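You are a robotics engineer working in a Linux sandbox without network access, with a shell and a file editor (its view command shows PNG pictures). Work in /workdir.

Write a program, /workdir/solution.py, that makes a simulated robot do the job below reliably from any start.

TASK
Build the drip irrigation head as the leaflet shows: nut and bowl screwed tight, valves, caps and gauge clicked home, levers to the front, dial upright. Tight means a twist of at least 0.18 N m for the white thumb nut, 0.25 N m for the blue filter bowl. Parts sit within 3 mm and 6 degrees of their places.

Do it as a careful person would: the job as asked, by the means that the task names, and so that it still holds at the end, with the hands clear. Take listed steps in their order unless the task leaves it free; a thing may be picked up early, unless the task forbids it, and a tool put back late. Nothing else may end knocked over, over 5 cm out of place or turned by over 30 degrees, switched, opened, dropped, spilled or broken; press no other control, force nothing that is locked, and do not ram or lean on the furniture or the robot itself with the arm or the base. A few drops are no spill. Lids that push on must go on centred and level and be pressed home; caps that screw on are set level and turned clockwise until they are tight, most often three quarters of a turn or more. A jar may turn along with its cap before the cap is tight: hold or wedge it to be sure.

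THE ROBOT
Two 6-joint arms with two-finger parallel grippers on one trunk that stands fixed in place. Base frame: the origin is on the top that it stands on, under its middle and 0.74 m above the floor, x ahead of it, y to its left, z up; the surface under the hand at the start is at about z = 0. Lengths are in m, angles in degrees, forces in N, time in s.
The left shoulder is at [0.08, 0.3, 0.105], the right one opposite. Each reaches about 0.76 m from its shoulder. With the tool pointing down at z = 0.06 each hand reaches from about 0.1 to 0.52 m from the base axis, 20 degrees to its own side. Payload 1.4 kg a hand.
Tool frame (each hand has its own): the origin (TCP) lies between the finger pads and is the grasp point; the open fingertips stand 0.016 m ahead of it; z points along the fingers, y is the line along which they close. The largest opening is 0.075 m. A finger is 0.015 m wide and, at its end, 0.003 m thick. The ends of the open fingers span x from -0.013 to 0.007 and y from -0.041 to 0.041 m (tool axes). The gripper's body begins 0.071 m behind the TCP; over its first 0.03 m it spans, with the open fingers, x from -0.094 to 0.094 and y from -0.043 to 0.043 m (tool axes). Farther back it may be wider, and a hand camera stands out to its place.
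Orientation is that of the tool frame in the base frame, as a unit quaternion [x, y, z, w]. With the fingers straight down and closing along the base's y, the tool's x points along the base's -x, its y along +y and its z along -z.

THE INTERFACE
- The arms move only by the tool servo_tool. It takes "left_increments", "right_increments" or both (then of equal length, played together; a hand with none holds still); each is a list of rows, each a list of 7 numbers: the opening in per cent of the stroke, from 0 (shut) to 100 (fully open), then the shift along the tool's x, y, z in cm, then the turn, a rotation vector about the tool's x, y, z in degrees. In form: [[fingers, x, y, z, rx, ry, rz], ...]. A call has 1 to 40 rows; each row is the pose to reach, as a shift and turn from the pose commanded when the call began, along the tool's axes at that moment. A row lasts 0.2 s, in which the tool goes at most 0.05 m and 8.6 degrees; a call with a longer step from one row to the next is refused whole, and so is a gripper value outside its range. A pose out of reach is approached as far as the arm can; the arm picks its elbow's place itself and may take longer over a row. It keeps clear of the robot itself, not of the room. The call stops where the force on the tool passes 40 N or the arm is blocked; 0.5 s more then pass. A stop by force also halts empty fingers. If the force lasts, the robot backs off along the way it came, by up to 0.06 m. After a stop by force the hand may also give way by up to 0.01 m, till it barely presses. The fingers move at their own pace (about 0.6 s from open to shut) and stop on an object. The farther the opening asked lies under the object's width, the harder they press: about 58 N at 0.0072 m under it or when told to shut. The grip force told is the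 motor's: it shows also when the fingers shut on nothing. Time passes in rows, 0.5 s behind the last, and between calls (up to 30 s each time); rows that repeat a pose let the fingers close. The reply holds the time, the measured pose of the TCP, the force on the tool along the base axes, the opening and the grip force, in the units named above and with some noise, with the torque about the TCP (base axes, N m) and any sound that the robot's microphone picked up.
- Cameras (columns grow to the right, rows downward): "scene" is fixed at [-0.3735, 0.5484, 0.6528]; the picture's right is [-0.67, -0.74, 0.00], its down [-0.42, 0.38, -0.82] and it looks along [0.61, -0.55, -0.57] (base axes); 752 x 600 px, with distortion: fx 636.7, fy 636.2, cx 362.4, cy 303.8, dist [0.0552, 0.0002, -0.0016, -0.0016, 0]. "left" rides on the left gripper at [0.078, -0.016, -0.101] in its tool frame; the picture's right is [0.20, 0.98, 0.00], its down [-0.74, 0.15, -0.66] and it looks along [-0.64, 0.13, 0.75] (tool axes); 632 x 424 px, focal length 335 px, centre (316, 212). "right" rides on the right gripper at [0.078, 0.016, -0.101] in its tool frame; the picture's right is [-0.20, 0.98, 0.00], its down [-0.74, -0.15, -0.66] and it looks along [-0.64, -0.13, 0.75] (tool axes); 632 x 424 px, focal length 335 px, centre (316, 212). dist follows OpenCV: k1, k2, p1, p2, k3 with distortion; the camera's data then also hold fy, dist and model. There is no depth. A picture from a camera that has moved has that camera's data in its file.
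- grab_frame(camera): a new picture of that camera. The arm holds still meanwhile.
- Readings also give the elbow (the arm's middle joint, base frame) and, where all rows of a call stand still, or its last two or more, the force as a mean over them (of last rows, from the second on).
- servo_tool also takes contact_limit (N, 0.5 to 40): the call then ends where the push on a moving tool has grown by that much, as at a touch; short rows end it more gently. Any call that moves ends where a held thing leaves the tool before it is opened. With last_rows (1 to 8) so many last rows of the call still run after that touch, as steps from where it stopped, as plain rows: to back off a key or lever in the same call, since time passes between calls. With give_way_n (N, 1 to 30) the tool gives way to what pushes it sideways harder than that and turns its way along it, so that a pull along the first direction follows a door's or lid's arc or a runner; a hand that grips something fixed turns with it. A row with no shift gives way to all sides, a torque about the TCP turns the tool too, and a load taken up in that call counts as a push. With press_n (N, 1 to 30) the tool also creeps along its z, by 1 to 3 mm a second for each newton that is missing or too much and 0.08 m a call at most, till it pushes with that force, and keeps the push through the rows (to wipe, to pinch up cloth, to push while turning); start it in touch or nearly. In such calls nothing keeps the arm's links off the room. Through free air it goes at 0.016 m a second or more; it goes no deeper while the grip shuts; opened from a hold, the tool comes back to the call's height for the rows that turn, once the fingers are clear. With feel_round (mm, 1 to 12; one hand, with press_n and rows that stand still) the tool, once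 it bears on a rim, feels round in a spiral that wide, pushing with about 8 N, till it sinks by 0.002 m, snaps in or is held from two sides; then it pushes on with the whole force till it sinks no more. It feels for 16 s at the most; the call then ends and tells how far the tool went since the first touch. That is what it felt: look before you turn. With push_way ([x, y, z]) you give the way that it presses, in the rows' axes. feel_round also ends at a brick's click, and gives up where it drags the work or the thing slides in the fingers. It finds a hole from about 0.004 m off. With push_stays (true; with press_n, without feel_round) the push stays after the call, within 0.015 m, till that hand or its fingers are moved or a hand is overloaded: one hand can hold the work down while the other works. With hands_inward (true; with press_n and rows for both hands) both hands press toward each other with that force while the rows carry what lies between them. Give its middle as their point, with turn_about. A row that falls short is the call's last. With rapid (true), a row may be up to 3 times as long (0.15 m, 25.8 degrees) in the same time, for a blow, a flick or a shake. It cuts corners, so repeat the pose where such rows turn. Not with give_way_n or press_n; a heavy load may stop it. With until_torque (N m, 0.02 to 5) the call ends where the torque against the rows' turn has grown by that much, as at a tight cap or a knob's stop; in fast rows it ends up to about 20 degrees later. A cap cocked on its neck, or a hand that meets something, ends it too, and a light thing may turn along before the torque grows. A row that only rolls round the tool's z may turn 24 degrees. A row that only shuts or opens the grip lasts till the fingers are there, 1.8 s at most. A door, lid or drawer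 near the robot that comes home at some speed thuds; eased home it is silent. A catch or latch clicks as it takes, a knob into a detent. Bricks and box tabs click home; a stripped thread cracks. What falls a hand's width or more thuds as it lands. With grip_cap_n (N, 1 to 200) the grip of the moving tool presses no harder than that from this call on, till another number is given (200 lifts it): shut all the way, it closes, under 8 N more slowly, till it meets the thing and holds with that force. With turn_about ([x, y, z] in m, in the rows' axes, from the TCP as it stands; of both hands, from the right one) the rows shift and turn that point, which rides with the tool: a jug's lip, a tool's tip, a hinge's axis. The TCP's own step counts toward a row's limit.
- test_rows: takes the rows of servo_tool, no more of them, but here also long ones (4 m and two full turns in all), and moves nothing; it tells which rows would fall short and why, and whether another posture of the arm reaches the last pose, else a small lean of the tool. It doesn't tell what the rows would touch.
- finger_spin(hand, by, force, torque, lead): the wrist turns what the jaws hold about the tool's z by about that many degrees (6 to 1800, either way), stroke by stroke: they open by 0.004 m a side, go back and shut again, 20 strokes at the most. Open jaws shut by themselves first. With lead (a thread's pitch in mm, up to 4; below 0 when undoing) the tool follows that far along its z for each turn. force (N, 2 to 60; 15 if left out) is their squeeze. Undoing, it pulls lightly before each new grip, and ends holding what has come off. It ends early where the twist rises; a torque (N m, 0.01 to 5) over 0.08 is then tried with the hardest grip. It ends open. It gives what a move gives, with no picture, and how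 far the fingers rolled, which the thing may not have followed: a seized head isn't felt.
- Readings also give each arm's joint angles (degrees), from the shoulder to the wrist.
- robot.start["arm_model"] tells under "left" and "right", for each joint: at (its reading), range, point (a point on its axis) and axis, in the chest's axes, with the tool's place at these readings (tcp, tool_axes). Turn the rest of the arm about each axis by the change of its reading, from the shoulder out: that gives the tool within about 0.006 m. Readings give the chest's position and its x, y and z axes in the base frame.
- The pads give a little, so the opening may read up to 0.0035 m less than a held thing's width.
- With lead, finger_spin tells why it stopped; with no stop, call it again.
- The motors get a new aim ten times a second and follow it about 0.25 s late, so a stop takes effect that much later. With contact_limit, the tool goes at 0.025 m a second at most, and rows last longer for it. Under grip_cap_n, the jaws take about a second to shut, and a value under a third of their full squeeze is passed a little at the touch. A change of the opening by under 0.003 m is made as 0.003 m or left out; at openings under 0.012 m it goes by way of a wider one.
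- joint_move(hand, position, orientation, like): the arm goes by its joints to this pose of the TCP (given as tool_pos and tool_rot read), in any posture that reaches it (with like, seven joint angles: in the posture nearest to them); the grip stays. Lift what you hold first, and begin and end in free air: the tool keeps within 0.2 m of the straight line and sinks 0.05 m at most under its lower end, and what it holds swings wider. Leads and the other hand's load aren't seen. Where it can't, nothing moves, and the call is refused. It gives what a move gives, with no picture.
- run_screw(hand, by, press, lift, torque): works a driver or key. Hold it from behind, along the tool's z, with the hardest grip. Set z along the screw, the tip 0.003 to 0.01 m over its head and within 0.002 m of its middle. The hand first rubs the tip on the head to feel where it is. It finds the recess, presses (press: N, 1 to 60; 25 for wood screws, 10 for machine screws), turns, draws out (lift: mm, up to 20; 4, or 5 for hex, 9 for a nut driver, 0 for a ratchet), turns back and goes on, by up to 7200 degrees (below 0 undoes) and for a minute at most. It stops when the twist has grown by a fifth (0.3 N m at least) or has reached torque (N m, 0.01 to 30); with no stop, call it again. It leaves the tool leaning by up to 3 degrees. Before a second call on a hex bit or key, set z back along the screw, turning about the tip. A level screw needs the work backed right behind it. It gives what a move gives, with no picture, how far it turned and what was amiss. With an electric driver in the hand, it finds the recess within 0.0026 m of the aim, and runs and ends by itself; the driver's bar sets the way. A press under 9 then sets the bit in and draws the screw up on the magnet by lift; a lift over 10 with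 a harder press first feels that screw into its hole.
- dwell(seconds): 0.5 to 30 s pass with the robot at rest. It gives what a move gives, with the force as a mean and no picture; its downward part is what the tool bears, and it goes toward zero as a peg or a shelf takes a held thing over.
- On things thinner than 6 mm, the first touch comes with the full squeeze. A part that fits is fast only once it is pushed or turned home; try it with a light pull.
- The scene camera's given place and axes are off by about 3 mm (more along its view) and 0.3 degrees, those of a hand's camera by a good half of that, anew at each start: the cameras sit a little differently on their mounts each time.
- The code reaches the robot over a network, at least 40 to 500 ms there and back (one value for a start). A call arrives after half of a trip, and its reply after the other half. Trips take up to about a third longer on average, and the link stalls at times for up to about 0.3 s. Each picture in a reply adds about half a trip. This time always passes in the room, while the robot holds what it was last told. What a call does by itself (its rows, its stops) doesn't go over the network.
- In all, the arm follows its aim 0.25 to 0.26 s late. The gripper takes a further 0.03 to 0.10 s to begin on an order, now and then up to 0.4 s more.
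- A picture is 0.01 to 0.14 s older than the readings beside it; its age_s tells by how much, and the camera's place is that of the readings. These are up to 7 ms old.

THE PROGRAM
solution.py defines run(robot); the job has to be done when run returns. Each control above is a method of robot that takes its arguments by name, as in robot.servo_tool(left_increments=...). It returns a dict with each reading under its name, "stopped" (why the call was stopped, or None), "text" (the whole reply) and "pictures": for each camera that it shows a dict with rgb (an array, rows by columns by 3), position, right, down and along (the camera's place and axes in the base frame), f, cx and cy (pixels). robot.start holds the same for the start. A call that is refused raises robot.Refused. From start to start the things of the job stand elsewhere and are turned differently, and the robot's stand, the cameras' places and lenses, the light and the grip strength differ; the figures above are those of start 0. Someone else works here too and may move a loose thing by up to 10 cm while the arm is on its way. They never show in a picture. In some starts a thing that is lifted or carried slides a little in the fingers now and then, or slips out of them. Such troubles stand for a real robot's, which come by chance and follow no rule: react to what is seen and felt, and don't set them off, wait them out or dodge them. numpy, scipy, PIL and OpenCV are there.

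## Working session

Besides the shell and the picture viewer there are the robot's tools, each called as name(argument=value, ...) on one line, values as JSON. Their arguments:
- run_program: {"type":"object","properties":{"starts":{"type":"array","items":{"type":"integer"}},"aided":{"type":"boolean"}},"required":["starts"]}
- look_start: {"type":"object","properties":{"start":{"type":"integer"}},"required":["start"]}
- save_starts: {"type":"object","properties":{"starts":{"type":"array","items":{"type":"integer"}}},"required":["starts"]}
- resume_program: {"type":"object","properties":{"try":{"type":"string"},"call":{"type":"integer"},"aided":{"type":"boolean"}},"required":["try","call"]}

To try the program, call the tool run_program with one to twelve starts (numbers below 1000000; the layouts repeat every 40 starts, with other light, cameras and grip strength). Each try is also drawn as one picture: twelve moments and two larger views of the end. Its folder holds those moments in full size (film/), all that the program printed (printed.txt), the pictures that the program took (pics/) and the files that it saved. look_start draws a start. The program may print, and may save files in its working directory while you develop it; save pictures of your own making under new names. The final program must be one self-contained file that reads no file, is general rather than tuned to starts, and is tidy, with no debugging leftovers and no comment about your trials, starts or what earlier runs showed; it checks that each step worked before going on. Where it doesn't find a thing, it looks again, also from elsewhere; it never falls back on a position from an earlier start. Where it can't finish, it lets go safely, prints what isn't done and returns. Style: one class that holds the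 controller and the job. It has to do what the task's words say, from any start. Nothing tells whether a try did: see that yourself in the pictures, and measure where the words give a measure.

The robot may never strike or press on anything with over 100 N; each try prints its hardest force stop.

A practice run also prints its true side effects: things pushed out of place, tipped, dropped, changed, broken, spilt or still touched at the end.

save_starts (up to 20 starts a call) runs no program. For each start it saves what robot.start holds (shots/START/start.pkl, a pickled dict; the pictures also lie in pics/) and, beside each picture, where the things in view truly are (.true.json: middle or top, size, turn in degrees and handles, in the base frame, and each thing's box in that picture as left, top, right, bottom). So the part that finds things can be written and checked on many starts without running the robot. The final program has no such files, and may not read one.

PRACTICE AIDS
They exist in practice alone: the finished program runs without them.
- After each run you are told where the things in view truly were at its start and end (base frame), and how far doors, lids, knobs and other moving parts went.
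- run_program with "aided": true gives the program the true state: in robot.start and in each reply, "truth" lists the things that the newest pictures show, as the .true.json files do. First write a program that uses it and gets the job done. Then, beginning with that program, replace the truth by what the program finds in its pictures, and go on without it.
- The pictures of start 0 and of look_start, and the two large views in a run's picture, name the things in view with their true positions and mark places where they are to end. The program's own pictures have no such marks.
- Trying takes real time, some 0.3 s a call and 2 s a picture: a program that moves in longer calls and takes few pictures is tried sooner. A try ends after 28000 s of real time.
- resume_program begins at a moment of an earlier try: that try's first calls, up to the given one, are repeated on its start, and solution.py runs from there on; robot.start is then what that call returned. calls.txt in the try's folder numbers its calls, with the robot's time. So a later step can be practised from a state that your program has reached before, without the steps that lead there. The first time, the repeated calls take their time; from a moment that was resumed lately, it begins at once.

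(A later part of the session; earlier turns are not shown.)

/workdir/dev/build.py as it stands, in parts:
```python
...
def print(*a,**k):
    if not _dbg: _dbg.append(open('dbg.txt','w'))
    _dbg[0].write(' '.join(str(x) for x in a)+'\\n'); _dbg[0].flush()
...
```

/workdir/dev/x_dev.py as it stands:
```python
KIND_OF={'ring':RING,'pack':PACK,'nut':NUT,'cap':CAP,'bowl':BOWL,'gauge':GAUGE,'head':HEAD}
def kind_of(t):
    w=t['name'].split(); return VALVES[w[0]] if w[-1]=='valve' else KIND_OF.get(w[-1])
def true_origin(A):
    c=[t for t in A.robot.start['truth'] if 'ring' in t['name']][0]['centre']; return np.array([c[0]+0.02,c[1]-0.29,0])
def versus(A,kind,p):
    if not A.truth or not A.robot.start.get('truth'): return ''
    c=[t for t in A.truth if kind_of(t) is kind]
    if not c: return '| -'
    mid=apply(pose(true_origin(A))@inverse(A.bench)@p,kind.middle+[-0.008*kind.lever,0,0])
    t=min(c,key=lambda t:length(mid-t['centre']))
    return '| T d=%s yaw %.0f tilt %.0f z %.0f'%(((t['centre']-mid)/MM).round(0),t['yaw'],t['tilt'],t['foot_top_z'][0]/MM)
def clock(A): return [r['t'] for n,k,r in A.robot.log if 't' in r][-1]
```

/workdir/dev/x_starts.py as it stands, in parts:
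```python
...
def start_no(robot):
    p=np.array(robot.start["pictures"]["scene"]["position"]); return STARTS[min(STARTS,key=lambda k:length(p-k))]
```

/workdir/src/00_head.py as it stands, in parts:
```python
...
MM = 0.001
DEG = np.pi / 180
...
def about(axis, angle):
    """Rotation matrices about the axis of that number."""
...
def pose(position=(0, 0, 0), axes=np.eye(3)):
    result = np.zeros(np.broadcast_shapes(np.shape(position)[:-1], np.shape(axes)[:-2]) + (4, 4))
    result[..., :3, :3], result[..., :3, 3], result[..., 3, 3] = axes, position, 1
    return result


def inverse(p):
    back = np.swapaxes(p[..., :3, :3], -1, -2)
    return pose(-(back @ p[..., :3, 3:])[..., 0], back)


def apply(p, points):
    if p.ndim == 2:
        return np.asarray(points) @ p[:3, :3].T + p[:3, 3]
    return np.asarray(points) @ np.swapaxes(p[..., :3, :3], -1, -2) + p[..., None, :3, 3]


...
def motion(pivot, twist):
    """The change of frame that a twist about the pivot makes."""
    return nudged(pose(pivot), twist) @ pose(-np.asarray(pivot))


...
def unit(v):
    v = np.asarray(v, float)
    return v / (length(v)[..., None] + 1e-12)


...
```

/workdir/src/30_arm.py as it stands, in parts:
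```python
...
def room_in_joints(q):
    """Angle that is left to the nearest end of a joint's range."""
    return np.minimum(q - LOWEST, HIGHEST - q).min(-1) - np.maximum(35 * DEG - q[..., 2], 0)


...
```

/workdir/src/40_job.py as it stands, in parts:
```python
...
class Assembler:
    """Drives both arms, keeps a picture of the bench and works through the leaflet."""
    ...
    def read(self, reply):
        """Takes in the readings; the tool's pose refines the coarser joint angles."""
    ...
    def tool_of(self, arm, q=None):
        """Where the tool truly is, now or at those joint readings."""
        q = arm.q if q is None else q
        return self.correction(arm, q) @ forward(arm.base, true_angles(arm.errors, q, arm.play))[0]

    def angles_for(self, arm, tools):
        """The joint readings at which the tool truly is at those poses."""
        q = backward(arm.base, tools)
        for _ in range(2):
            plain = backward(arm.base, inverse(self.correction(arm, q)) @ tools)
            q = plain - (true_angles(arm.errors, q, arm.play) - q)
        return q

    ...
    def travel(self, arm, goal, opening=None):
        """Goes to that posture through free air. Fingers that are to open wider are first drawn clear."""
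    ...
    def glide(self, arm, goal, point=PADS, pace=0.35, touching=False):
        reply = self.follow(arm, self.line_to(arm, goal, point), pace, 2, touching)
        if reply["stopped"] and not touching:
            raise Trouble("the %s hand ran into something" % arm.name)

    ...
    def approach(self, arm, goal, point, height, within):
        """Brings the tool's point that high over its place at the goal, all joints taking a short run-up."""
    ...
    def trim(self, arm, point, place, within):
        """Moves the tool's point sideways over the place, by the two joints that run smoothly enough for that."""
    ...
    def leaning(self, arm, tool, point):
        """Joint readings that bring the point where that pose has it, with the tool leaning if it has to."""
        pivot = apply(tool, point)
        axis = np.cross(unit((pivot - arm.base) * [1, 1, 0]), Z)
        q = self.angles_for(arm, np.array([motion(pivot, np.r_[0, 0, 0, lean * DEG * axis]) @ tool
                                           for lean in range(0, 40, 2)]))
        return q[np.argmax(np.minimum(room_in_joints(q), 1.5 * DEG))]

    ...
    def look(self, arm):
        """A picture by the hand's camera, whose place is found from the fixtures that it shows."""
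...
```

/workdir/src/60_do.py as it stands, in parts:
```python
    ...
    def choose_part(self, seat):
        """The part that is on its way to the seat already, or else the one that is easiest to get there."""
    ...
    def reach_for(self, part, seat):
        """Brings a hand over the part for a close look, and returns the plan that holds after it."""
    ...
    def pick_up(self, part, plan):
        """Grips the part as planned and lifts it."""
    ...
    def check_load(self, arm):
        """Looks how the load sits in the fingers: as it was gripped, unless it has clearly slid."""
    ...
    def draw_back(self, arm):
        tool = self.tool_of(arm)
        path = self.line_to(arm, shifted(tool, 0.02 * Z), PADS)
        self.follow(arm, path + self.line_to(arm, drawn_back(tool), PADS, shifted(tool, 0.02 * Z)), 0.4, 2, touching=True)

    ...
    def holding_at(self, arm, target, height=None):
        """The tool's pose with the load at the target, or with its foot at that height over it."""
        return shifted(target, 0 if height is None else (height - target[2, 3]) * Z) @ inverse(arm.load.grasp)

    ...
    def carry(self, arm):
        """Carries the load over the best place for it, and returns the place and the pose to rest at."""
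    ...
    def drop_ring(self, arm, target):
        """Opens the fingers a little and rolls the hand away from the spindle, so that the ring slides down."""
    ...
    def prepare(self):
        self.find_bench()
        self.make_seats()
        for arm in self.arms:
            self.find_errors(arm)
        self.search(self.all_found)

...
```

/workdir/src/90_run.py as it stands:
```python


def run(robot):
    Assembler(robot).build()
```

```bash
cd /workdir; cat src/20_vision.py
```

```text
# ---------------------------------------------------------------- pictures and models in them

def make_view(picture):
    """A picture freed of lens distortion, with its pinhole camera."""
    rgb = np.ascontiguousarray(picture["rgb"]).astype(np.uint8)
    f, cx, cy = picture["f"], picture["cx"], picture["cy"]
    if picture.get("dist") is not None:
        lens = np.array([[f, 0, cx], [0, picture.get("fy", f), cy], [0, 0, 1.0]])
        ideal = np.array([[f, 0, cx], [0, f, cy], [0, 0, 1.0]])
        maps = cv2.initUndistortRectifyMap(lens, np.array(picture["dist"], float), None, ideal,
                                           rgb.shape[1::-1], cv2.CV_32FC1)
        rgb = cv2.remap(rgb, *maps, cv2.INTER_CUBIC, borderMode=cv2.BORDER_REPLICATE)
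    axes = np.array([picture["right"], picture["down"], picture["along"]], float).T
    axes = Rotation.from_matrix(axes).as_matrix()
    return SimpleNamespace(image=cv2.GaussianBlur(rgb.astype(np.float32), (0, 0), 0.6), f=f,
                           centre=np.array([cx, cy]), size=np.array(rgb.shape[1::-1]),
                           pose=pose(picture["position"], axes), screens=[], steps={})


def project(view, points):
    local = (np.asarray(points) - view.pose[:3, 3]) @ view.pose[:3, :3]
    return view.f * local[..., :2] / np.maximum(local[..., 2:], 1e-3) + view.centre


def rays(view, pixels):
    flat = (np.asarray(pixels) - view.centre) / view.f
    return unit(np.concatenate([flat, np.ones_like(flat[..., :1])], -1)) @ view.pose[:3, :3].T


def on_plane(view, pixels, height):
    way = rays(view, pixels)
    eye = view.pose[:3, 3]
    return eye + way * ((height - eye[2]) / np.minimum(way[..., 2:], -1e-3))


def inside(view, pixels, margin=3):
    return ((pixels >= margin) & (pixels < view.size - 1 - margin)).all(-1)


def sample(image, pixels):
    grid = pixels.reshape(len(pixels), -1, 2).astype(np.float32)
    values = cv2.remap(image, grid[..., 0], grid[..., 1], cv2.INTER_LINEAR, borderMode=cv2.BORDER_REPLICATE)
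    return values.reshape(pixels.shape[:-1] + image.shape[2:])


def cast(solids, eye, ways):
    """Distance, number of the solid (-1 for the bench) and colour that each ray meets first."""
    depth = np.where(ways[:, 2] < 0, (-0.0005 - eye[2]) / np.minimum(ways[:, 2], -1e-6), 9.0)
    which = np.full(len(ways), -1)
    colour = np.tile(np.array(COLOURS["bench"], float), (len(ways), 1))
    to = solids["centre"] - eye
    along = ways @ to.T
    ray, solid = np.nonzero((to * to).sum(1) - along ** 2 < (solids["half"] ** 2).sum(1))
    if not len(ray):
        return depth, which, colour
    axes, half = solids["axes"][solid], solids["half"][solid]
    start = np.einsum("ni,nij->nj", -to, solids["axes"])[solid]
    way = np.einsum("ni,nij->nj", ways[ray], axes) + 1e-12
    entries = (-np.sign(way) * half - start) / way
    leave = ((np.sign(way) * half - start) / way).min(1)
    face = entries.argmax(1)
    enter = entries.max(1)
    normal = -np.sign(way) * np.eye(3)[face]
    a = (way[:, :2] ** 2).sum(1)
    nearest = -(start[:, :2] * way[:, :2]).sum(1) / a
    miss = ((start[:, :2] + nearest[:, None] * way[:, :2]) ** 2).sum(1)
    is_round = solids["round"][solid]
    chord = np.sqrt(np.maximum(half[:, 0] ** 2 - miss, 0) / a)
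    wall = is_round & (nearest - chord >= enter)
    enter = np.where(wall, nearest - chord, enter)
    leave = np.where(is_round, np.minimum(leave, nearest + chord), leave)
    chord = np.sqrt(np.maximum(solids["bore"][solid] ** 2 - miss, 0) / a)
    in_bore = np.abs(enter - nearest) < chord
    enter = np.where(in_bore, nearest + chord, enter)
    radial = unit((start + enter[:, None] * way) * [1, 1, 0])
    normal = np.where(in_bore[:, None], -radial, np.where(wall[:, None], radial, normal))
    shade = (0.76 + 0.24 * (axes[:, 2] * normal).sum(1)) * np.where(in_bore, 0.45, 1)
    hits = np.nonzero((enter < leave) & (enter > 0) & (enter < depth[ray]))[0]
    hits = hits[np.argsort(-enter[hits])]
    depth[ray[hits]], which[ray[hits]] = enter[hits], solid[hits]
    colour[ray[hits]] = solids["colour"][solid[hits]] * shade[hits, None]
    return depth, which, colour


def screen_depth(view, ways):
    """Distance to the robot's own parts along each ray."""
    depth = np.full(len(ways), np.inf)
    for planes in view.screens:
        slope = ways @ planes[:, :3].T + 1e-12
        reach = -(planes[:, :3] @ view.pose[:3, 3] + planes[:, 3]) / slope
        enter = np.where(slope < 0, reach, 0).max(1)
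        hit = enter < np.where(slope > 0, reach, np.inf).min(1)
        depth[hit] = np.minimum(depth[hit], enter[hit])
    return depth


def outline_points(solid, eye, step):
    """Points and tangents, in the solid's own frame, along all that may show as an edge."""
    half = solid["half"]
    points, tangents = [], []

    def line(middle, axis):
        count = max(1, int(round(2 * half[axis] / step)))
        points.append(middle + np.outer((2 * np.arange(count) + 1) / count - 1, np.eye(3)[axis] * half[axis]))
        tangents.append(np.tile(np.eye(3)[axis], (count, 1)))

    if not solid["round"]:
        for axis in range(3):
            for signs in ((0, 1, 1), (0, 1, -1), (0, -1, 1), (0, -1, -1)):
                middle = np.roll(signs, axis) * half
                if ((eye - middle) * middle > 0).any():
                    line(middle, axis)
        return np.vstack(points), np.vstack(tangents)
    for radius in (half[0], solid["bore"]):
        if radius > 0:
            angles = np.linspace(0, 2 * np.pi, max(6, int(2 * np.pi * radius / step)), endpoint=False)
            c, s = np.cos(angles), np.sin(angles)
            for end in (-1, 1):
                points.append(np.c_[radius * c, radius * s, np.full(len(c), end * half[2])])
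                tangents.append(np.c_[-s, c, 0 * c])
    distance = np.hypot(*eye[:2])
    if distance > half[0]:
        for side in (-1, 1):
            line(half[0] * heading(np.arctan2(eye[1], eye[0]) + side * np.arccos(half[0] / distance)), 2)
    return np.vstack(points), np.vstack(tangents)


def colour_code(log_rgb):
    """Brightness and two hue parts, weighted by how far each can be trusted."""
    return log_rgb @ np.array([[0.33, 1.3, 0.65], [0.34, -1.3, 0.65], [0.33, 0, -1.3]], np.float32)


def expected_edges(view, solids, others=None, spacing=4.0):
    """The edges of the solids that the view should show, each with its change of colour."""
    eye = view.pose[:3, 3]
    scene = solids if others is None else np.concatenate([solids, others])
    to = solids["centre"] - eye
    distance, radius = np.linalg.norm(to, axis=1), np.linalg.norm(solids["half"], axis=1)
    cone = np.arctan(np.linalg.norm(view.size) / 2 / view.f) + np.arcsin(np.minimum(radius / distance, 1))
    seen = np.nonzero(solids["traced"] & (to @ view.pose[:3, 2] > distance * np.cos(cone)))[0]
    points, tangents, owners = [np.zeros((0, 3))], [np.zeros((0, 3))], [np.zeros(0, int)]
    for number in seen:
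        solid = solids[number]
        step = spacing * distance[number] / view.f * (2.5 if radius[number] > 0.1 else 1)
        p, t = outline_points(solid, -to[number] @ solid["axes"], step)
        points.append(p @ solid["axes"].T + solid["centre"])
        tangents.append(t @ solid["axes"].T)
        owners.append(np.full(len(p), number))
    points, tangents, owners = np.vstack(points), np.vstack(tangents), np.concatenate(owners)
    pixels = project(view, points)
    keep = inside(view, pixels) & ((points - eye) @ view.pose[:3, 2] > 0.03) & (points[:, 2] > -0.02)
    points, tangents, owners, pixels = points[keep], tangents[keep], owners[keep], pixels[keep]
    run = project(view, points + tangents * 1e-4) - pixels
    normals = unit(run[:, ::-1] * [1, -1])
    ways = rays(view, np.vstack([pixels - 0.8 * normals, pixels + 0.8 * normals]))
    lift = max(0.0, -(points[:, 2].min() if len(points) else 0.0))
    scene = scene.copy()
    scene["centre"][:, 2] += lift
    depth, which, colour = (v.reshape((2, len(points)) + v.shape[1:]) for v in cast(scene, eye + lift * Z, ways))
    range_ = np.linalg.norm(points - eye, axis=1)
    tolerance = 0.003 + np.sqrt(2 * scene["half"][owners, :2].min(1) * range_ / view.f)
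    own = (which == owners) & (np.abs(depth - range_) < tolerance)
    change = colour_code(np.log(colour[1] + 12) - np.log(colour[0] + 12))
    change[((which >= 0) & scene["shiny"][which]).any(0) & (colour.min(2) > 70).all(0), 0] = 0
    hidden = screen_depth(view, ways).reshape(2, -1) < depth
    keep = own.any(0) & (depth > range_ - tolerance).all(0) & ~hidden.any(0)
    keep &= np.linalg.norm(change, axis=1) > 0.1
    keep &= np.linalg.norm(run, axis=1) > 0.2 * 1e-4 * view.f / range_
    return SimpleNamespace(points=points[keep], normals=normals[keep], change=change[keep], owners=owners[keep])


def agreement(step, change):
    """How well the seen steps of colour bear out the expected ones: near 1 for a clear match."""
    size = np.linalg.norm(change, axis=-1)
    along = (step * change).sum(-1) / size
    across = np.sqrt(np.maximum((step * step).sum(-1) - along ** 2, 0))
    return (along - 0.5 * across) / (0.45 * size + 0.03)


def trace_edges(view, edges, pixels, reach):
    """Offset along each normal to the best matching edge in the picture, and its strength."""
    offsets = np.arange(-reach - 2, reach + 2.01, 0.5)
    line = pixels[:, None] + offsets[:, None] * edges.normals[:, None]
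    side = (edges.normals[:, ::-1] * [1, -1])[:, None]
    profile = sum(sample(view.image, line + k * side) for k in (-1.2, 0, 1.2)) / 3
    before, after, offsets = profile[:, :-4], profile[:, 4:], offsets[2:-2]
    score = agreement(colour_code(np.log(after + 12) - np.log(before + 12)), edges.change[:, None])
    peak = (score[:, 1:-1] >= score[:, :-2]) & (score[:, 1:-1] > score[:, 2:])
    merit = np.tanh(np.maximum(score[:, 1:-1], 0)) * np.exp(-0.5 * (offsets[1:-1] / reach) ** 2) * peak
    best = merit.argmax(1) + 1
    rows = np.arange(len(best))
    strength = np.where(peak[rows, best - 1], np.clip(score[rows, best], 0, 1), 0)
    slope = ((after - before) * (after - before)[rows, best][:, None]).sum(-1)
    for _ in range(3):
        best = np.clip(best + (slope[rows, best + 1] > slope[rows, best]) * 1
                       - (slope[rows, best - 1] > slope[rows, best]) * 1, 1, len(offsets) - 2)
    left, middle, right = (slope[rows, best + k] for k in (-1, 0, 1))
    fraction = np.clip(0.5 * (left - right) / np.minimum(left - 2 * middle + right, -1e-6), -1, 1)
    return offsets[best] + 0.5 * fraction, strength


def edge_slopes(view, points, normals, pivot):
    """Pixels that each edge moves along its normal for a twist about the pivot."""
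    local = (points - view.pose[:3, 3]) @ view.pose[:3, :3]
    by_local = view.f / local[:, 2:] * np.c_[normals, -(normals * local[:, :2]).sum(1) / local[:, 2]]
    by_point = by_local @ view.pose[:3, :3].T
    return np.c_[by_point, np.cross(points - pivot, by_point)]


def edge_scores(view, edges, place, coarse):
    """How well some of the edges match the picture at each of the places that place(points) gives."""
    if coarse not in view.steps:
        code = colour_code(np.log(cv2.GaussianBlur(view.image, (0, 0), 0.7 * coarse) + 12))
        gain = (1.1 + 1.1 * coarse) / 8
        view.steps[coarse] = [gain * cv2.Sobel(code, cv2.CV_32F, *d) for d in ((1, 0), (0, 1))]
    chosen = slice(None, None, 1 + len(edges.points) // 260)
    grid = place(edges.points[chosen])
    normals = edges.normals[chosen].astype(np.float32)
    step = sum(sample(image, grid) * normals[:, None, k, None] for k, image in enumerate(view.steps[coarse]))
    return np.clip(agreement(step, edges.change[chosen, None].astype(np.float32)), -0.2, 1).mean(0)


def lattice(*spans):
    return np.stack(np.meshgrid(*spans, indexing="ij"), -1).reshape(-1, len(spans))


def best_shift(view, edges, reach):
    """The shift in the picture, by reach pixels at most, with which the edges match best."""
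    stride = 1 if reach <= 8 else 2 if reach <= 40 else 3
    span = np.arange(-(reach // stride), reach // stride + 1) * stride
    shifts = lattice(span, span)
    scores = edge_scores(view, edges, lambda points: project(view, points)[:, None] + shifts, stride)
    return shifts[(scores - 0.06 * (shifts ** 2).sum(1) / reach ** 2).argmax()]


def fit_model(view, shape, guess, covariance, others=None, search=0, reaches=(6, 4, 2.5, 2)):
    """The pose near the guess at which the shape's edges match the picture.

    The covariance tells how far the guess may be off, as a twist about its origin. With search,
    the best shift within so many pixels is taken first.
    """
    stiffness = np.linalg.inv(covariance)
    found = SimpleNamespace(pose=guess, score=0.0, count=0, information=np.zeros((6, 6)), surprise=0.0)
    for round_, reach in enumerate(((None,) if search else ()) + tuple(reaches)):
        edges = expected_edges(view, placed(shape, found.pose), others, 4.0 if reach else 3.0)
        if len(edges.points) < 8:
            found.score, found.count = 0.0, len(edges.points)
            return found
        pixels = project(view, edges.points)
        if reach is None:
            offset = edges.normals @ best_shift(view, edges, int(search))
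            strength, scale = np.ones(len(offset)), 1e3
        else:
            offset, strength = trace_edges(view, edges, pixels, reach)
            scale = 0.35 + 0.2 * reach
        targets = pixels + offset[:, None] * edges.normals
        local = apply(inverse(found.pose), edges.points)
        noise = (0.6 if reach and reach < 3 else 1.2 if reach else 4.0) * max(1.0, np.sqrt(len(local) / 150))
        for iteration in range(5):
            points = apply(found.pose, local)
            miss = ((targets - project(view, points)) * edges.normals).sum(1)
            width = scale * (3.0, 2.0, 1.4, 1.0, 1.0)[iteration]
            weight = strength * (strength > 0.15) / (1 + (miss / width) ** 2) ** 2 / noise ** 2
            slopes = edge_slopes(view, points, edges.normals, found.pose[:3, 3])
            found.information = slopes.T @ (slopes * weight[:, None])
            drift = twist_between(guess, found.pose)
            found.pose = nudged(found.pose, np.linalg.solve(found.information + stiffness,
                                                            slopes.T @ (weight * miss) - stiffness @ drift))
        merit = np.minimum(np.linalg.norm(edges.change, axis=1), 0.6)
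        match = np.minimum(strength / 0.6, 1) * np.exp(-0.5 * (miss / 0.9) ** 2)
        found.score, found.count = float(match @ merit / merit.sum()), len(local)
        found.edges, found.match, found.miss = edges, match, miss
    found.drift = drift = twist_between(guess, found.pose)
    found.surprise = float(np.sqrt(drift @ stiffness @ drift))
    found.covariance = np.linalg.inv(found.information + stiffness)
    return found
```

```bash
cd /workdir; cat src/25_find.py src/26_parts.py; cat dev/brief.py dev/sum.py; ls runs | tail -30; nproc
```

```text
# ---------------------------------------------------------------- finding things

def search_bench(view, shape, seeds, span, others, covariance):
    """The best fit of a shape that stands on the bench within span of one of the seed poses."""
    trials = []
    for seed in seeds:
        edges = expected_edges(view, placed(shape, seed))
        if len(edges.points) < 60:
            continue
        step = 2.5 * length(seed[:3, 3] - view.pose[:3, 3]) / view.f
        shifts = lattice(np.arange(-span[0], span[0], step), np.arange(-span[1], span[1], step), [0])
        scores = edge_scores(view, edges, lambda points: project(view, points[:, None] + shifts), 2)
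        trials.append((scores.max() * min(1, len(edges.points) / 200), shifted(seed, shifts[scores.argmax()])))
    trials.sort(key=lambda trial: -trial[0])
    fits = [fit_model(view, shape, guess, covariance, others) for _, guess in trials[:3]]
    return max(fits, key=lambda fit: fit.score * min(1, fit.count / 200), default=None)


def pixel_grid(view, stride):
    return lattice(np.arange(0.0, view.size[1], stride), np.arange(0.0, view.size[0], stride))[:, ::-1]


def hidden_by(view, solids, stride=6):
    """A mask of the picture: where the solids or the robot's own hand show."""
    pixels = pixel_grid(view, stride)
    ways = rays(view, pixels)
    covered = (cast(solids, view.pose[:3, 3], ways)[1] >= 0) | np.isfinite(screen_depth(view, ways))
    small = covered.reshape(-(-view.size[::-1] // stride)).astype(np.float32)
    scale = np.array([[stride, 0, 0], [0, stride, 0]], float)
    return cv2.warpAffine(small, scale, tuple(view.size), borderMode=cv2.BORDER_REPLICATE) > 0.2


def in_sight(view, points, solids):
    """Which of the points show in the picture, hidden neither by the solids nor by the hand."""
    ways, distance = unit(points - view.pose[:3, 3]), length(points - view.pose[:3, 3])
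    nearest = np.minimum(cast(solids, view.pose[:3, 3], ways)[0], screen_depth(view, ways))
    return inside(view, project(view, points), 8) & (ways @ view.pose[:3, 2] > 0) & (nearest > distance - 0.005)


def match_leaflet(views, places):
    """How like the leaflet's print the pictures are, for each place (x, y, yaw) of its lower edge."""
    ink = np.array([[" .+#".index(mark) for mark in line] for line in LEAFLET_PRINT], float).ravel()
    cells = lattice([0], 0.2925 - 0.015 * np.arange(20), 0.2025 - 0.015 * np.arange(28))[:, [0, 2, 1]]
    points = apply(pose(places * [1, 1, 0], about(2, places[:, 2])) @ LEAFLET_LEAN, cells)
    total = np.zeros(len(places))
    for view, dark, free in views:
        pixels = project(view, points)
        weight = sample(free, pixels) * inside(view, pixels)
        count = weight.sum(1, keepdims=True) + 1e-6
        a, b = (v - (v * weight).sum(1, keepdims=True) / count for v in (sample(dark, pixels), ink))
        likeness = (weight * a * b).sum(1) / np.sqrt(((weight * a * a).sum(1) + 1) * ((weight * b * b).sum(1) + 1))
        total += likeness * np.abs(likeness) * count[:, 0] / len(ink)
    return total


def find_leaflet(views, masks, bench):
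    """The pose of the middle of the leaflet's lower edge, and how sure that is."""
    prepared = []
    for view, mask in zip(views, masks):
        blur = 0.006 * view.f / length(apply(bench, [0.3, 0, 0.1]) - view.pose[:3, 3])
        dark = -np.log(cv2.GaussianBlur(view.image.mean(2), (0, 0), blur) + 12)
        prepared.append((view, dark, (~mask).astype(np.float32)))
    places = lattice(np.arange(0.14, 0.42, 0.02), np.arange(-0.45, 0.45, 0.02), np.arange(-24, 25, 8) * DEG)
    places += bench[:3, 3] * [1, 1, 0]
    scores = match_leaflet(prepared, places)
    for size in (1, 0.4):
        steps = lattice(*[np.linspace(-size, size, 5)] * 3) * [0.014, 0.014, 5 * DEG]
        places = (places[np.argsort(-scores)[:6], None] + steps).reshape(-1, 3)
        scores = match_leaflet(prepared, places)
    x, y, yaw = places[scores.argmax()]
    return pose([x, y, 0], about(2, yaw)), scores.max()


# How things look against the bench: their range of brightness, two hue parts, and the spread of these.
TINTS = np.array([[-0.55, 0.1, 0, 0, 0.07], [0.16, 1, -0.05, -0.16, 0.07], [-3, -0.6, -0.07, -0.21, 0.11],
                  [-1.4, -0.05, 0.23, 0.35, 0.09], [-2, -0.25, 1.0, 0.45, 0.22], [-1.5, -0.15, 0.63, 1.05, 0.15],
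                  [-1.7, 0, 0.2, 1.1, 0.25], [-2, -0.25, -0.88, 0, 0.24], [-1.8, -0.2, -0.52, -0.98, 0.28]], np.float32)
PLAIN, WHITE, DARK = range(3)


def misfits(tint):
    """How unlike each of the tints a colour code is."""
    low, high, first, second, width = TINTS.T.reshape((5, -1) + (1,) * (tint.ndim - 1))
    beyond = np.maximum(low - tint[..., 0], 0) + np.maximum(tint[..., 0] - high, 0)
    return (beyond / 0.06) ** 2 + ((tint[..., 1] - first) ** 2 + (tint[..., 2] - second) ** 2) / width ** 2


def tint_of(colour):
    return misfits(colour_code(np.log((np.asarray(colour) + 12.0) / np.add(COLOURS["bench"], 12)))).argmin(0)


def enlarged(view, values, stride):
    small = values.reshape(tuple(-(-view.size[::-1] // stride)) + values.shape[1:]).astype(np.float32)
    return cv2.warpAffine(small, np.eye(2, 3) * stride, tuple(view.size), borderMode=cv2.BORDER_REPLICATE)


def grown(mask, radius):
    return cv2.dilate(np.uint8(mask), cv2.getStructuringElement(cv2.MORPH_ELLIPSE, (2 * radius + 1,) * 2)) > 0


def weigh_colours(view, bench, known, unknown):
    """Notes, for each tint and pixel, how much better it explains the picture than the bench and the known solids.

    The looks of the unknown solids, and of all beyond the bench, say nothing.
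    """
    eye, ways = view.pose[:3, 3], rays(view, pixel_grid(view, 3))
    solids = joined(known, unknown)
    depth, which, colour = cast(solids, eye, ways)
    spots = apply(inverse(bench), eye + depth[:, None] * ways)[:, :2]
    strange = (which >= len(known)) | ((spots < BENCH_TOP[0]) | (spots > BENCH_TOP[1])).any(1) | (depth > 0.75)
    hand = grown(enlarged(view, np.isfinite(screen_depth(view, ways)), 3) > 0.2, 2)
    strange = grown(enlarged(view, strange, 3) > 0.2, 4)
    code = colour_code(np.log(view.image + 12))
    bare = (enlarged(view, which < 0, 3) > 0.9) & ~strange & ~hand
    typical = np.median(code[bare], 0) if bare.sum() > 500 else np.float32([5.0, 0.14, 0.32])
    bare &= (np.abs(code - typical - [-0.16, 0, 0]) < [0.36, 0.1, 0.13]).all(-1)
    sums = cv2.blur(np.float32(np.dstack([code - typical, np.ones(bare.shape)]) * bare[..., None]), (61, 61))
    sums = cv2.blur(sums, (61, 61))
    view.tint = code - typical - sums[..., :3] / (sums[..., 3:] + 0.02)
    view.misfits = np.minimum(misfits(view.tint), 9)
    tints = np.where(which < 0, PLAIN, tint_of(colour))
    shiny = (which >= 0) & solids["shiny"][which]
    explained = np.where(strange, np.float32(4), np.float32(9))
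    for tint, misfit in enumerate(view.misfits):
        shown = grown(enlarged(view, (tints == tint) | shiny & (tint <= WHITE), 3) > 0.2, 2)
        explained = np.where(shown & ~strange, np.minimum(explained, misfit), explained)
    view.gains = np.clip((explained - view.misfits) / 5, -1, 1) * ~hand
    view.unexplained = ~strange


def silhouette(view, shape, others, count=26):
    """Pixels at which the shape shows, with their tints, the area of each and the share that is not hidden."""
    eye, middle = view.pose[:3, 3], shape["centre"].mean(0)
    radius = (length(shape["centre"] - middle) + length(shape["half"][:, 1:])).max()
    corners = project(view, middle + radius * np.vstack([view.pose[:3, :3].T, -view.pose[:3, :3].T]))
    low, high = corners.min(0), corners.max(0)
    pixels = lattice(*np.linspace(low - 0.08 * (high - low), high + 0.08 * (high - low), count).T)
    ways = rays(view, pixels)
    depth, which, colour = cast(shape, eye, ways)
    pixels, ways, depth, colour = (values[which >= 0] for values in (pixels, ways, depth, colour))
    open_ = inside(view, pixels, 0) & np.isinf(screen_depth(view, ways))
    shown = open_ & (cast(others, eye, ways)[0] > depth - 0.002)
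    tints = tint_of(colour)
    return SimpleNamespace(pixels=pixels[shown], tints=tints[shown], area=np.prod(1.16 * (high - low) / (count - 1)),
                           share=shown.sum() / max(len(shown), 1), whole=open_.sum() / max(len(shown), 1))


def gain_of(view, outline, shifts=np.zeros((1, 2))):
    """The area, in pixels, that a silhouette explains at each of the shifts."""
    counted = outline.tints != PLAIN
    x, y = np.moveaxis(np.rint(outline.pixels[counted, None] + shifts).astype(int), -1, 0)
    within = (x >= 0) & (y >= 0) & (x < view.size[0]) & (y < view.size[1])
    return (view.gains[outline.tints[counted, None], y * within, x * within] * within).sum(0) * outline.area


def bare_share(view, outline):
    """The share of a silhouette in which the bench shows instead."""
    x, y = np.rint(outline.pixels[outline.tints != PLAIN]).astype(int).T
    return np.mean(view.misfits[PLAIN, y, x] < 3) if len(x) else 0.0


def resting_doubt(kind, p, reach):
    """How a part that rests at that pose may lie otherwise, as the covariance of a twist about its foot."""
    upright = abs(p[2, 2]) > 0.95
    spin = 0.01 if kind.turns == 0 or kind is GAUGE else 15
    doubt = spread([reach, reach, 0.6 * MM], np.array([0.3, 0.3, 0.01] if upright else [1.5, 1.5, 10]) * DEG)
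    doubt[3:, 3:] += np.outer(p[:3, 2], p[:3, 2]) * (spin * DEG) ** 2
    if p[2, 3] > 0.004 and upright and p[2, 2] > 0:
        doubt[3:5, 3:5] += np.eye(2) * (2.5 * DEG) ** 2
    return spread_at(doubt, pose(apply(p, kind.middle)), p[:3, 3])


def read_dial(view, p):
    """The gauge's pose, turned so that it agrees with the dial's needle and figures; None if they don't show."""
    angles = np.arange(0, 360, 3) * DEG
    points = apply(p, np.arange(5, 14)[:, None, None] * MM * heading(angles) + 0.0438 * Z)
    rim = points[-1, ::5]
    if unit(view.pose[:3, 3] - rim[0]) @ p[:3, 2] < 0.4 or not in_sight(view, rim, joined()).all():
        return None
    darkness = -np.log(sample(view.image, project(view, points))[..., 1] + 12)
    darkness -= np.mean([np.roll(darkness, k, 1) for k in range(-7, 8)], 0)
    needle, figures = darkness[:4].mean(0), darkness[6:].mean(0)
    best = needle.argmax()
    if needle[best] < 0.01 + 1.8 * needle[np.abs(wrap(angles - angles[best])) > 25 * DEG].max():
        return None
    rough = angles[best] - 135 * DEG
    fine = np.angle(figures @ np.exp(8j * angles)) / 8
    return p @ pose(axes=about(2, rough + wrap(fine - rough, 45 * DEG)))


def read_barbs(view, p):
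    """The head's pose, turned so that its barbs lie where the picture is darkest; None if that is unclear."""
    if unit(view.pose[:3, 3] - p[:3, 3]) @ p[:3, 2] < 0.5:
        return None
    angles = np.arange(0, 360, 1.5) * DEG
    radius, height = lattice([6.8, 7.8, 8.8], [22.5, 24.5, 26.5, 28.5, 30.5]).T[:, :, None, None] * MM
    points = apply(p, radius * heading(angles + 45 * DEG) + height * Z)
    darkness = -np.log(sample(view.image, project(view, points)).mean(2) + 12).reshape(-1, 60).mean(0)
    darkness = np.mean([np.roll(darkness, k) for k in range(-5, 6)], 0)
    best = angles[darkness.argmax()]
    lead = darkness.max() - darkness[np.abs(wrap(angles[:60] - best, 90 * DEG)) > 22 * DEG].max()
    view.lead = lead  # dev
    return p @ pose(axes=about(2, wrap(best, 90 * DEG))) if lead > 0.09 else None


def read_turn(view, kind, p):
    """The pose with the turn about the part's axis that the view shows, or None."""
    return read_dial(view, p) if kind is GAUGE else read_barbs(view, p) if kind is HEAD else p


def turned_like(p, old):
    """The pose, turned about its own axis to lie nearest to the old one."""
    across = old[:3, 0] @ p[:3, :3]
    return p @ pose(axes=about(2, np.arctan2(across[1], across[0])))


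def wrong_end(view, kind, p):
    """From 0 to 1: how clearly a cap or a head shows the camera its other end than the pose has it."""
    facing = unit(view.pose[:3, 3] - apply(p, kind.middle)) @ p[:3, 2]
    level = (kind.shape[1]["centre"][2] + kind.shape[1]["half"][2]) * (facing > 0)
    circles = [radius * heading(np.arange(12) * 30 * DEG) + level * Z for radius in (0.003, 0.0098)]
    middle, rim = (np.median(np.log(sample(view.image, project(view, apply(p, circle))) + 12)) for circle in circles)
    hollow = np.clip((rim - middle - 0.1) / 0.25, 0, 1)
    return abs(hollow - (facing < 0)) * min(abs(facing) / 0.25, 1)


def judge(view, kind, guess, others):
    """Fits a resting part near the guess, and tells how well its edges and its colours bear that out."""
    fit = fit_model(view, kind.shape, guess, resting_doubt(kind, guess, 4 * MM), others, 0, (4, 2.5, 2))
    fit.kind, fit.outline = kind, silhouette(view, placed(kind.shape, fit.pose), others, 40)
    fit.gain = gain_of(view, fit.outline)[0]
    fit.cover = fit.gain / (fit.outline.area * max((fit.outline.tints != PLAIN).sum(), 1))
    fit.merit = fit.gain * (0.25 + fit.score)
    if kind is CAP or kind is HEAD:
        fit.merit *= (1 - 0.35 * wrong_end(view, kind, fit.pose)) * (0.9 if fit.pose[2, 2] < -0.5 else 1)
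    fit.quality = fit.score * fit.outline.share ** 2 / length(fit.pose[:3, 3] - view.pose[:3, 3])
    return fit


def guesses_at(view, kind, pixel, size, stations, others):
    """The likeliest poses of a part that shows at that pixel: at its stations, or resting on the bench."""
    trials = []
    scale = view.f / length(on_plane(view, pixel, 0.015) - view.pose[:3, 3])
    reach = 0.3 * max(kind.height, kind.width) * scale + 0.25 * size
    shifts = lattice(*[np.linspace(-reach, reach, 15)] * 2)
    spins = np.arange(0, 360 / kind.turns, 20) * DEG if kind.turns and kind is not GAUGE else np.zeros(1)
    for rest in kind.rests:
        height = apply(rest, kind.middle)[2]
        found = []
        for yaw in spins if abs(rest[2, 2]) > 0.95 else np.arange(0, 360, 20) * DEG:
            p = pose(on_plane(view, pixel, height) * [1, 1, 0], about(2, yaw)) @ rest
            gains = gain_of(view, silhouette(view, placed(kind.shape, p), others[:0], 20), shifts)
            best = on_plane(view, pixel + shifts[gains.argmax()], height)
            found.append((gains.max(), pose(best * [1, 1, 0], about(2, yaw)) @ rest))
        trials += sorted(found, key=lambda trial: -trial[0])[:1 if abs(rest[2, 2]) > 0.95 else 3]
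    for station in stations:
        if length(project(view, apply(station, kind.middle)) - pixel) < kind.height * scale + size:
            found = [station @ pose(axes=about(2, yaw)) for yaw in spins]
            gains = [gain_of(view, silhouette(view, placed(kind.shape, p), others), shifts / reach * 3).max() for p in found]
            trials.append((1.15 * max(gains), found[np.argmax(gains)]))
    return trials


def mark_explained(view, shape):
    """Takes the pixels that a part shows at out of the further search."""
    outline = silhouette(view, shape, shape[:0], 60)
    mask = np.zeros(view.unexplained.shape, np.uint8)
    for x, y in np.rint(outline.pixels).astype(int):
        cv2.circle(mask, (x, y), 2 + int(np.sqrt(outline.area)), 1, -1)
    view.unexplained &= mask == 0
    view.gains[:, mask > 0] = np.minimum(view.gains[:, mask > 0], 0)


def find_parts(view, kinds, stations, others, wanted=lambda point: True):
    """Fits of the parts that explain the patches of colour which are still unexplained."""
    found = []
    for tint in dict.fromkeys(tint_of(COLOURS[kind.colour]) for kind in kinds):
        rivals = [kind for kind in kinds if tint_of(COLOURS[kind.colour]) == tint]
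        tried = np.zeros(view.unexplained.shape, bool)
        for _ in range(14):
            patches = np.uint8((view.gains[tint] > 0.6) & (view.misfits[tint] < 4) & view.unexplained & ~tried)
            patches = cv2.morphologyEx(patches, cv2.MORPH_OPEN, np.ones((2, 2)))
            _, labels, stats, centres = cv2.connectedComponentsWithStats(patches)
            spots = on_plane(view, centres, 0.015)
            areas = stats[:, 4] * (length(spots - view.pose[:3, 3]) / view.f) ** 2
            areas *= [number > 0 and area > 6e-5 and wanted(spot) for number, (area, spot) in enumerate(zip(areas, spots))]
            if not areas.any():
                break
            best = areas.argmax()
            trials = [(gain, kind, p) for kind in rivals
                      for gain, p in guesses_at(view, kind, centres[best], stats[best, 2:4].max(), stations(kind), others)]
            trials.sort(key=lambda trial: -trial[0])
            fits = [judge(view, kind, p, others) for gain, kind, p in trials[:6] if gain > 0.75 * trials[0][0] > 0]
            fit = max(fits, key=lambda fit: fit.merit, default=None)
            if fit is not None and hasattr(view, 'tried'): view.tried.append((fit, fits))  # dev
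            if fit is not None and fit.score > 0.35 and fit.cover > 0.45 and fit.outline.share > 0.45 and fit.outline.whole > 0.62:
                found.append(fit)
                mark_explained(view, placed(fit.kind.shape, fit.pose))
                others = joined(others, placed(fit.kind.shape, fit.pose))
            else:
                tried |= labels == best
    return found
"""brief.py RUN START 'from regex' n [skip regex]: compact log lines"""
import sys,re
L=open('/workdir/runs/%s_start%s/dbg.txt'%tuple(sys.argv[1:3])).read().splitlines()
pat,_,k=sys.argv[3].partition('#'); idx=[i for i,l in enumerate(L) if re.search(pat,l)][int(k or 0)]
skip=sys.argv[5] if len(sys.argv)>5 else 'zzzz'; n=0
for l in L[idx:]:
    if re.search(skip,l): continue
    l=re.sub(r'-?\d+\.\d+',lambda m:('%.2f' if abs(float(m[0]))<1 and ('load' in l[:7] and m.start()<10 or 'firm' in l or 'score' in l and m.start()<35 or 'stroke' in l) else '%.1f')%float(m[0]),l)
    if '--slid' not in sys.argv: l=re.sub(r'slid (\S+) \[.*?\]',r's\1',l)
    l=re.sub(r'(\d)\.(?=[ \]])',r'\1',l); l=re.sub(r'\s+',' ',l).replace('[ ','[').replace(' ]',']').replace('| T d=','T').replace(' yaw ',' y').replace(' tilt ',' t')
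    print(l.strip()[:170]); n+=1
    if n>=int(sys.argv[4]): break
"""sum.py RUN: per start, seat times and troubles"""
import sys,glob,re
for d in sorted(glob.glob('/workdir/runs/%s_start*'%sys.argv[1]),key=lambda d:int(d.split('start')[1])):
    out=[];t0=None;name=None;tr=[]
    try: lines=open(d+'/dbg.txt').read().splitlines()
    except FileNotFoundError: print(d,'no dbg'); continue
    last=''
    for l in lines:
        m=re.match(r'== (.*) t (\d+) cpu (\d+) wall (\d+)',l)
        if m:
            if name: out.append('%s%d%s'%(name,int(m[2])-t0,'['+';'.join(tr)+']' if tr else ''))
            name,t0,tr=m[1][:2],int(m[2]),[]; last='t%s cpu%s wall%s'%(m[2],m[3],m[4])
        elif l.startswith(('Trouble','GAVE','OUT','CRASH')):
            x=l.replace('Trouble: ','').replace('the ','').rstrip('.')[:60]
            if tr and tr[-1].rstrip('+')==x: tr[-1]+='+'
            else: tr.append(x)
    out.append('%s%s'%(name,'['+';'.join(tr)+']' if tr else ''))
    print(d.split('_')[1],last,' '.join(out))
019_start23
020_start21
021_start10
021_start15
021_start19
021_start27
021_start39
021_start4
022_start10
022_start15
022_start19
022_start27
022_start39
022_start4
023_start28
024_start28
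024_start38
025_start13
026_start40
026_start42
026_start44
026_start50
026_start53
026_start56
026_start59
026_start62
026_start67
026_start68
026_start73
026_start78
2
```

```bash
cd /workdir; cat dev/logger.py dev/build.py; cp -r src src_bak_026
python3 - <<'E'
import re
s=open('/workdir/dev/x_dev.py').read()
s=s.replace("""    c=[t for t in A.robot.start['truth'] if 'ring' in t['name']][0]['centre']; return np.array([c[0]+0.02,c[1]-0.29,0])
""","""    c=[t for t in A.robot.start['truth'] if 'ring' in t['name']]
    if c: return np.array([c[0]['centre'][0]+0.02,c[0]['centre'][1]-0.29,0])
    if not hasattr(A,'origin0'):
        c=[t for t in (A.truth or []) if 'ring' in t['name']]
        if not c: return A.bench[:3,3]
        A.origin0=np.array([c[0]['centre'][0]+0.02,c[0]['centre'][1]-0.29,0])
    return A.origin0
""")
open('/workdir/dev/x_dev.py','w').write(s)
E
python3 - <<'E'
import pickle
L=pickle.load(open('/workdir/runs/026_start40/log.pkl','rb'))
print(type(L),len(L))
for e in L:
    if isinstance(e[2],dict) and e[2].get('truth'):
        print([t for t in e[2]['truth'] if 'ring' in t['name'] or 'mani' in t['name']]); break
E
python3 dev/brief.py 026 40 '== ring' 32
```

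```text
class Logged:
    """dev only: records every call and reply"""
    def __init__(self, robot):
        self._r = robot; self.Refused = robot.Refused; self.start = robot.start
        self.log = [('start', {}, self._strip(robot.start))]
    def _strip(self, r):
        d = {k: v for k, v in r.items() if k != 'pictures'}
        d['pictures'] = {c: {k: v for k, v in p.items() if k != 'rgb'} for c, p in r.get('pictures', {}).items()}
        return d
    def __getattr__(self, name):
        f = getattr(self._r, name)
        def call(**kw):
            try:
                r = f(**kw)
            except self.Refused as e:
                self.log.append((name, kw, {'refused': str(e)})); raise
            self.log.append((name, kw, self._strip(r)))
            return r
        return call
    def note(self, what, /, **kw):
        self.log.append(('note:' + what, kw, {}))
    def save(self):
        import pickle
        pickle.dump(self.log, open('log.pkl', 'wb'))
"""python3 dev/build.py [extra.py ...] -> dev build with logger;  python3 dev/build.py final -> clean build"""
import sys,glob
parts=[open(f).read() for f in sorted(glob.glob('/workdir/src/[0-8]*.py'))]
if sys.argv[1:]==['final']:
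    s=''.join(parts)+open('/workdir/src/90_run.py').read()
    s=''.join(l for l in s.splitlines(True) if not l.rstrip().endswith('# dev'))
else:
    s=''.join(parts)+'\n\n'+open('/workdir/dev/logger.py').read()+'\n'+''.join(open(f).read() for f in sys.argv[1:])+'''
_dbg=[]
def print(*a,**k):
    if not _dbg: _dbg.append(open('dbg.txt','w'))
    _dbg[0].write(' '.join(str(x) for x in a)+'\\n'); _dbg[0].flush()
def run(robot):
    np.set_printoptions(precision=2,suppress=True,linewidth=200)
    robot=Logged(robot)
    try: go(robot)
    finally: robot.save()
'''
compile(s,'solution.py','exec')
open('/workdir/solution.py','w').write(s)
<class 'list'> 728
[{'name': 'red sealing ring', 'centre': [0.25, 0.32, 0.015], 'size': [0.059, 0.059, 0.006], 'yaw': -90.0, 'tilt': 0, 'foot_top_z': [0.012, 0.018]}]
== ring t 79 cpu 14 wall 97
seen ring q 3.5 turn_known True T[0 0 -1] y-90 t0 z 12
plan left 0.2 lean 0 change [2.3 -3.6 -2.7 -0.6 -0.7 -1.0]
at grasp [-1.6 -0.1 0.3 -0.3 0.9 0.2]
load 0.75 2.4 [1.1 -0.5 0.9 -0.3 -1.3 0.2] s0.8 T[1 -0 1] y-79 t1 z 155
to final [272.2 161.7 68] lean 2
load 0.77 2.6 [1.1 -0.7 0.8 -0.3 -1.3 0.2] s0.8 T[-0 -0 1] y-79 t8 z 86
load 0.76 2.8 [1.0 -0.8 0.9 -0.1 -1.5 0.2] s0.8 T[-0 0 0] y-78 t8 z 73
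hook (68, 3, 8) [2.4 2.1 0.6 -5.9 5.7 0.4] [-0.9 -1.4 2.1] T[2 3 1] y-78 t9 z 63
hook (66, -3, 7) [0.6 -0.2 -0.3 -4.9 4.5 0.6] [4.5 1.5 2.6] T[0 1 1] y-77 t7 z 64
hook (64, -4, 0) [-2.0 -1.3 0.8 -2.3 0.4 0.9] [5.8 11.8 3.5] T[-3 -1 2] y-78 t3 z 68
hook (64, 0, 0) [-1.8 -0.9 -0.2 -1.4 0.1 0.6] [-4.3 5.2 1.1] T[-3 -1 1] y-78 t3 z 68
opened [-4.7 2.8 0.6 0.7 1.0 -0.3] T[-7 3 -3] y-81 t32 z 45
rolled [-2.1 2.0 0.2 -4.9 -5.9 0.1] T[-7 3 -3] y-80 t32 z 45
look left score 0.50 n 410 reach 6 surprise 3.7 moved [2.2 1.8 0.5 0.1 -0.1 -0.1]
inspect ring score 0.32 n 123 [-2.4 2.1 3.8 -0.8 -1.3 15] True T[-7 3 15] y-80 t32 z 45
Trouble: the ring does not sit right.
seen ring q 0.4 turn_known True T[-7 3 -3] y-80 t32 z 45
Trouble: the ring is not where it was seen.
look left score 0.00 n 0 reach 6 surprise 0.0 moved [0 0 -0 0 0 0]
look right score 0.81 n 56 reach 7 surprise 0.7 moved [0 0 0 0 0 0]
look right score 0.75 n 13 reach 8 surprise 0.6 moved [0 0 0 0 0 0]
look right score 0.00 n 0 reach 11 surprise 0.0 moved [0 0 -0 0 0 0]
look left score 0.00 n 0 reach 7 surprise 0.0 moved [0 -0 -0 0 0 0]
look left score 0.00 n 0 reach 9 surprise 0.0 moved [0 0 -0 0 0 0]
look left score 0.00 n 0 reach 6 surprise 0.0 moved [-0 0 0 0 0 0]
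look left score 0.00 n 5 reach 7 surprise 0.0 moved [0 0 -0 0 0 0]
look left score 0.70 n 37 reach 6 surprise 1.2 moved [0 0 -0 0 0 0]
look right score 0.00 n 0 reach 12 surprise 0.0 moved [0 0 -0 0 0 0]
look right score 0.42 n 16 reach 10 surprise 1.1 moved [0 0 -0 0 0 0]
look right score 0.00 n 0 reach 9 surprise 0.0 moved [0 0 0 0 0 0]
Trouble: no ring is to be seen.
```

```bash
cd /workdir; cat > dev/e14.py <<'E'
VARS={
 'V1':((68,3,2,8,3),(66,-3,-3,7,3),(65,-4,-5,2,2),(65,-1,-3,1,1.5)),
 'V2':((70,0,3,0,8),(66,0,3,0,8),(66,0,-5,0,7),(65,0,-6,0,2),(65,0,-3,0,1.5)),
 'V3':((68,2,2.5,6,6),(66,-3,-4,6,6),(65,-3,-6,1,2),(65,0,-3,0,1.5)),
 'V4':((68,0,0,0,2),(63,0,0,0,2),(63,4,-3,0,2),(63,0,-7,0,2),(63,-4,-3,0,2),(63,0,-3,0,1.5)),
}
def ringtruth(A,target):
    t=[t for t in A.truth or [] if 'ring' in t['name']]
    if not t: return None
    t=t[0]; c=apply(A.bench@pose(-true_origin(A)),t['centre'])
    return (c-target[:3,3])/MM+[0,0,target[2,3]/MM],t['tilt']
def go(robot):
    A=Assembler(robot); n=start_no(robot)
    try:
        A.prepare(); seat=A.seats[0]
        part=seat.part=A.choose_part(seat); A.pick_up(part,A.reach_for(part,seat)); arm=A.busy
        place,target=A.carry(arm)
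        if not place.final: print('not final'); return
        tool=A.holding_at(arm,target); low=-tool[:3,0]; out=unit((tool[:3,3]-target[:3,3])*[1,1,0])
        def goal(height,sl,so,pitch,lean):
            grip=target[:3,3]+0.0265*out+0.004*Z
            m=motion(grip,np.r_[MM*(sl*low+so*out)+(height*MM-target[2,3])*Z,DEG*(pitch*np.cross(Z,low)+lean*np.cross(Z,out))])
            return m@target@inverse(arm.load.grasp)
        def rep(tag):
            r=ringtruth(A,target); e=A.tool_of(arm)@arm.load.grasp if arm.load is not None else target
            d=(e[:3,3]-target[:3,3])/MM
            print('  ',tag,'est low %.1f out %.1f z %.1f pitch %.1f lean %.1f'%(d@low,d@out,e[2,3]/MM,e[:3,2]@low/DEG,e[:3,2]@out/DEG),'F %.0f %.0f %.0f'%(arm.force@low,arm.force@out,arm.force[2]),
                  '' if r is None else 'T low %.1f out %.1f zc %.1f tilt %.0f'%(r[0]@low,r[0]@out,r[0][2],r[1]))
        names=sorted(VARS); names=names[n%4:]+names[:n%4]
        for name in names:
            steps=VARS[name]; s0=steps[0]; print('TRIAL',name)
            foot=arm.load.grasp[:3,3]
            A.glide(arm,goal(90,*s0[1:]),foot,touching=True)
            A.check_load(arm)
            A.approach(arm,goal(74,*s0[1:]),arm.load.grasp[:3,3],0.005,0.6*MM)
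            A.check_load(arm); foot=arm.load.grasp[:3,3]
            A.trim(arm,foot,apply(goal(79,*s0[1:]),foot),0.5*MM)
            for s in steps:
                A.glide(arm,goal(*s),foot,touching=True); rep(s)
            rep('END '+name)
        if n%3==0:
            A.glide(arm,goal(78,0,0,0,2),foot,touching=True); A.glide(arm,goal(70,0,4,0,3),foot,touching=True); rep('miscentred')
        A.drop_ring(arm,target); rep('DROPPED')
        A.look(arm)
        r=ringtruth(A,target)
        if r is not None and r[1]>8:
            high=-unit(r[0]*[1,1,0]); axis=target[:3,3]*[1,1,0]; tips=np.array([0,0,0.0133])
            def poke(radius,z,spin=0): return pose(axis+radius*MM*high+z*MM*Z,np.c_[-high,np.cross(-Z,-high),-Z]@about(2,spin*DEG))@pose(-tips)
            rooms=[room_in_joints(A.angles_for(arm,poke(20,80,s)))-abs(s)*DEG*0.3 for s in (0,-30,30,-60,60,-90,90)]
            spin=(0,-30,30,-60,60,-90,90)[int(np.argmax(np.minimum(rooms,5*DEG)))]; print('poke spin',spin,np.array(rooms)/DEG)
            A.travel(arm,A.leaning(arm,poke(24,160,spin),tips),0.0)
            A.look(arm); A.approach(arm,poke(24,90,spin),tips,0.005,1*MM)
            for radius,z in ((23,84),(24,79),(25,75),(28,74),(31,73),(34,72),(34,68)):
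                A.glide(arm,poke(radius,z,spin),tips,touching=True); rep(('poke',radius,z,(apply(A.tool_of(arm),tips)[2]/MM).round(1)))
            A.draw_back(arm); A.look(arm); rep('POKED')
    except Exception:
        import traceback; print('CRASH',traceback.format_exc())
E
python3 dev/build.py dev/x_starts.py dev/x_dev.py dev/e14.py; python3 dev/names.py
```

```text
unused local code in edge_scores
unused local gain in edge_scores
unused local round_ in fit_model
unused local level in wrong_end
unused local sign in hand_screens
unused local points in arm_solids
unused local now in sink
unused local axis in leaning
unused local seeds in find_bench
unused local doubt in find_bench
unused local here in plan
unused local place in plan
unused local grasps in choose_place
unused local n in clock
unused local k in clock
unused DARK
unused build
unused clock
```

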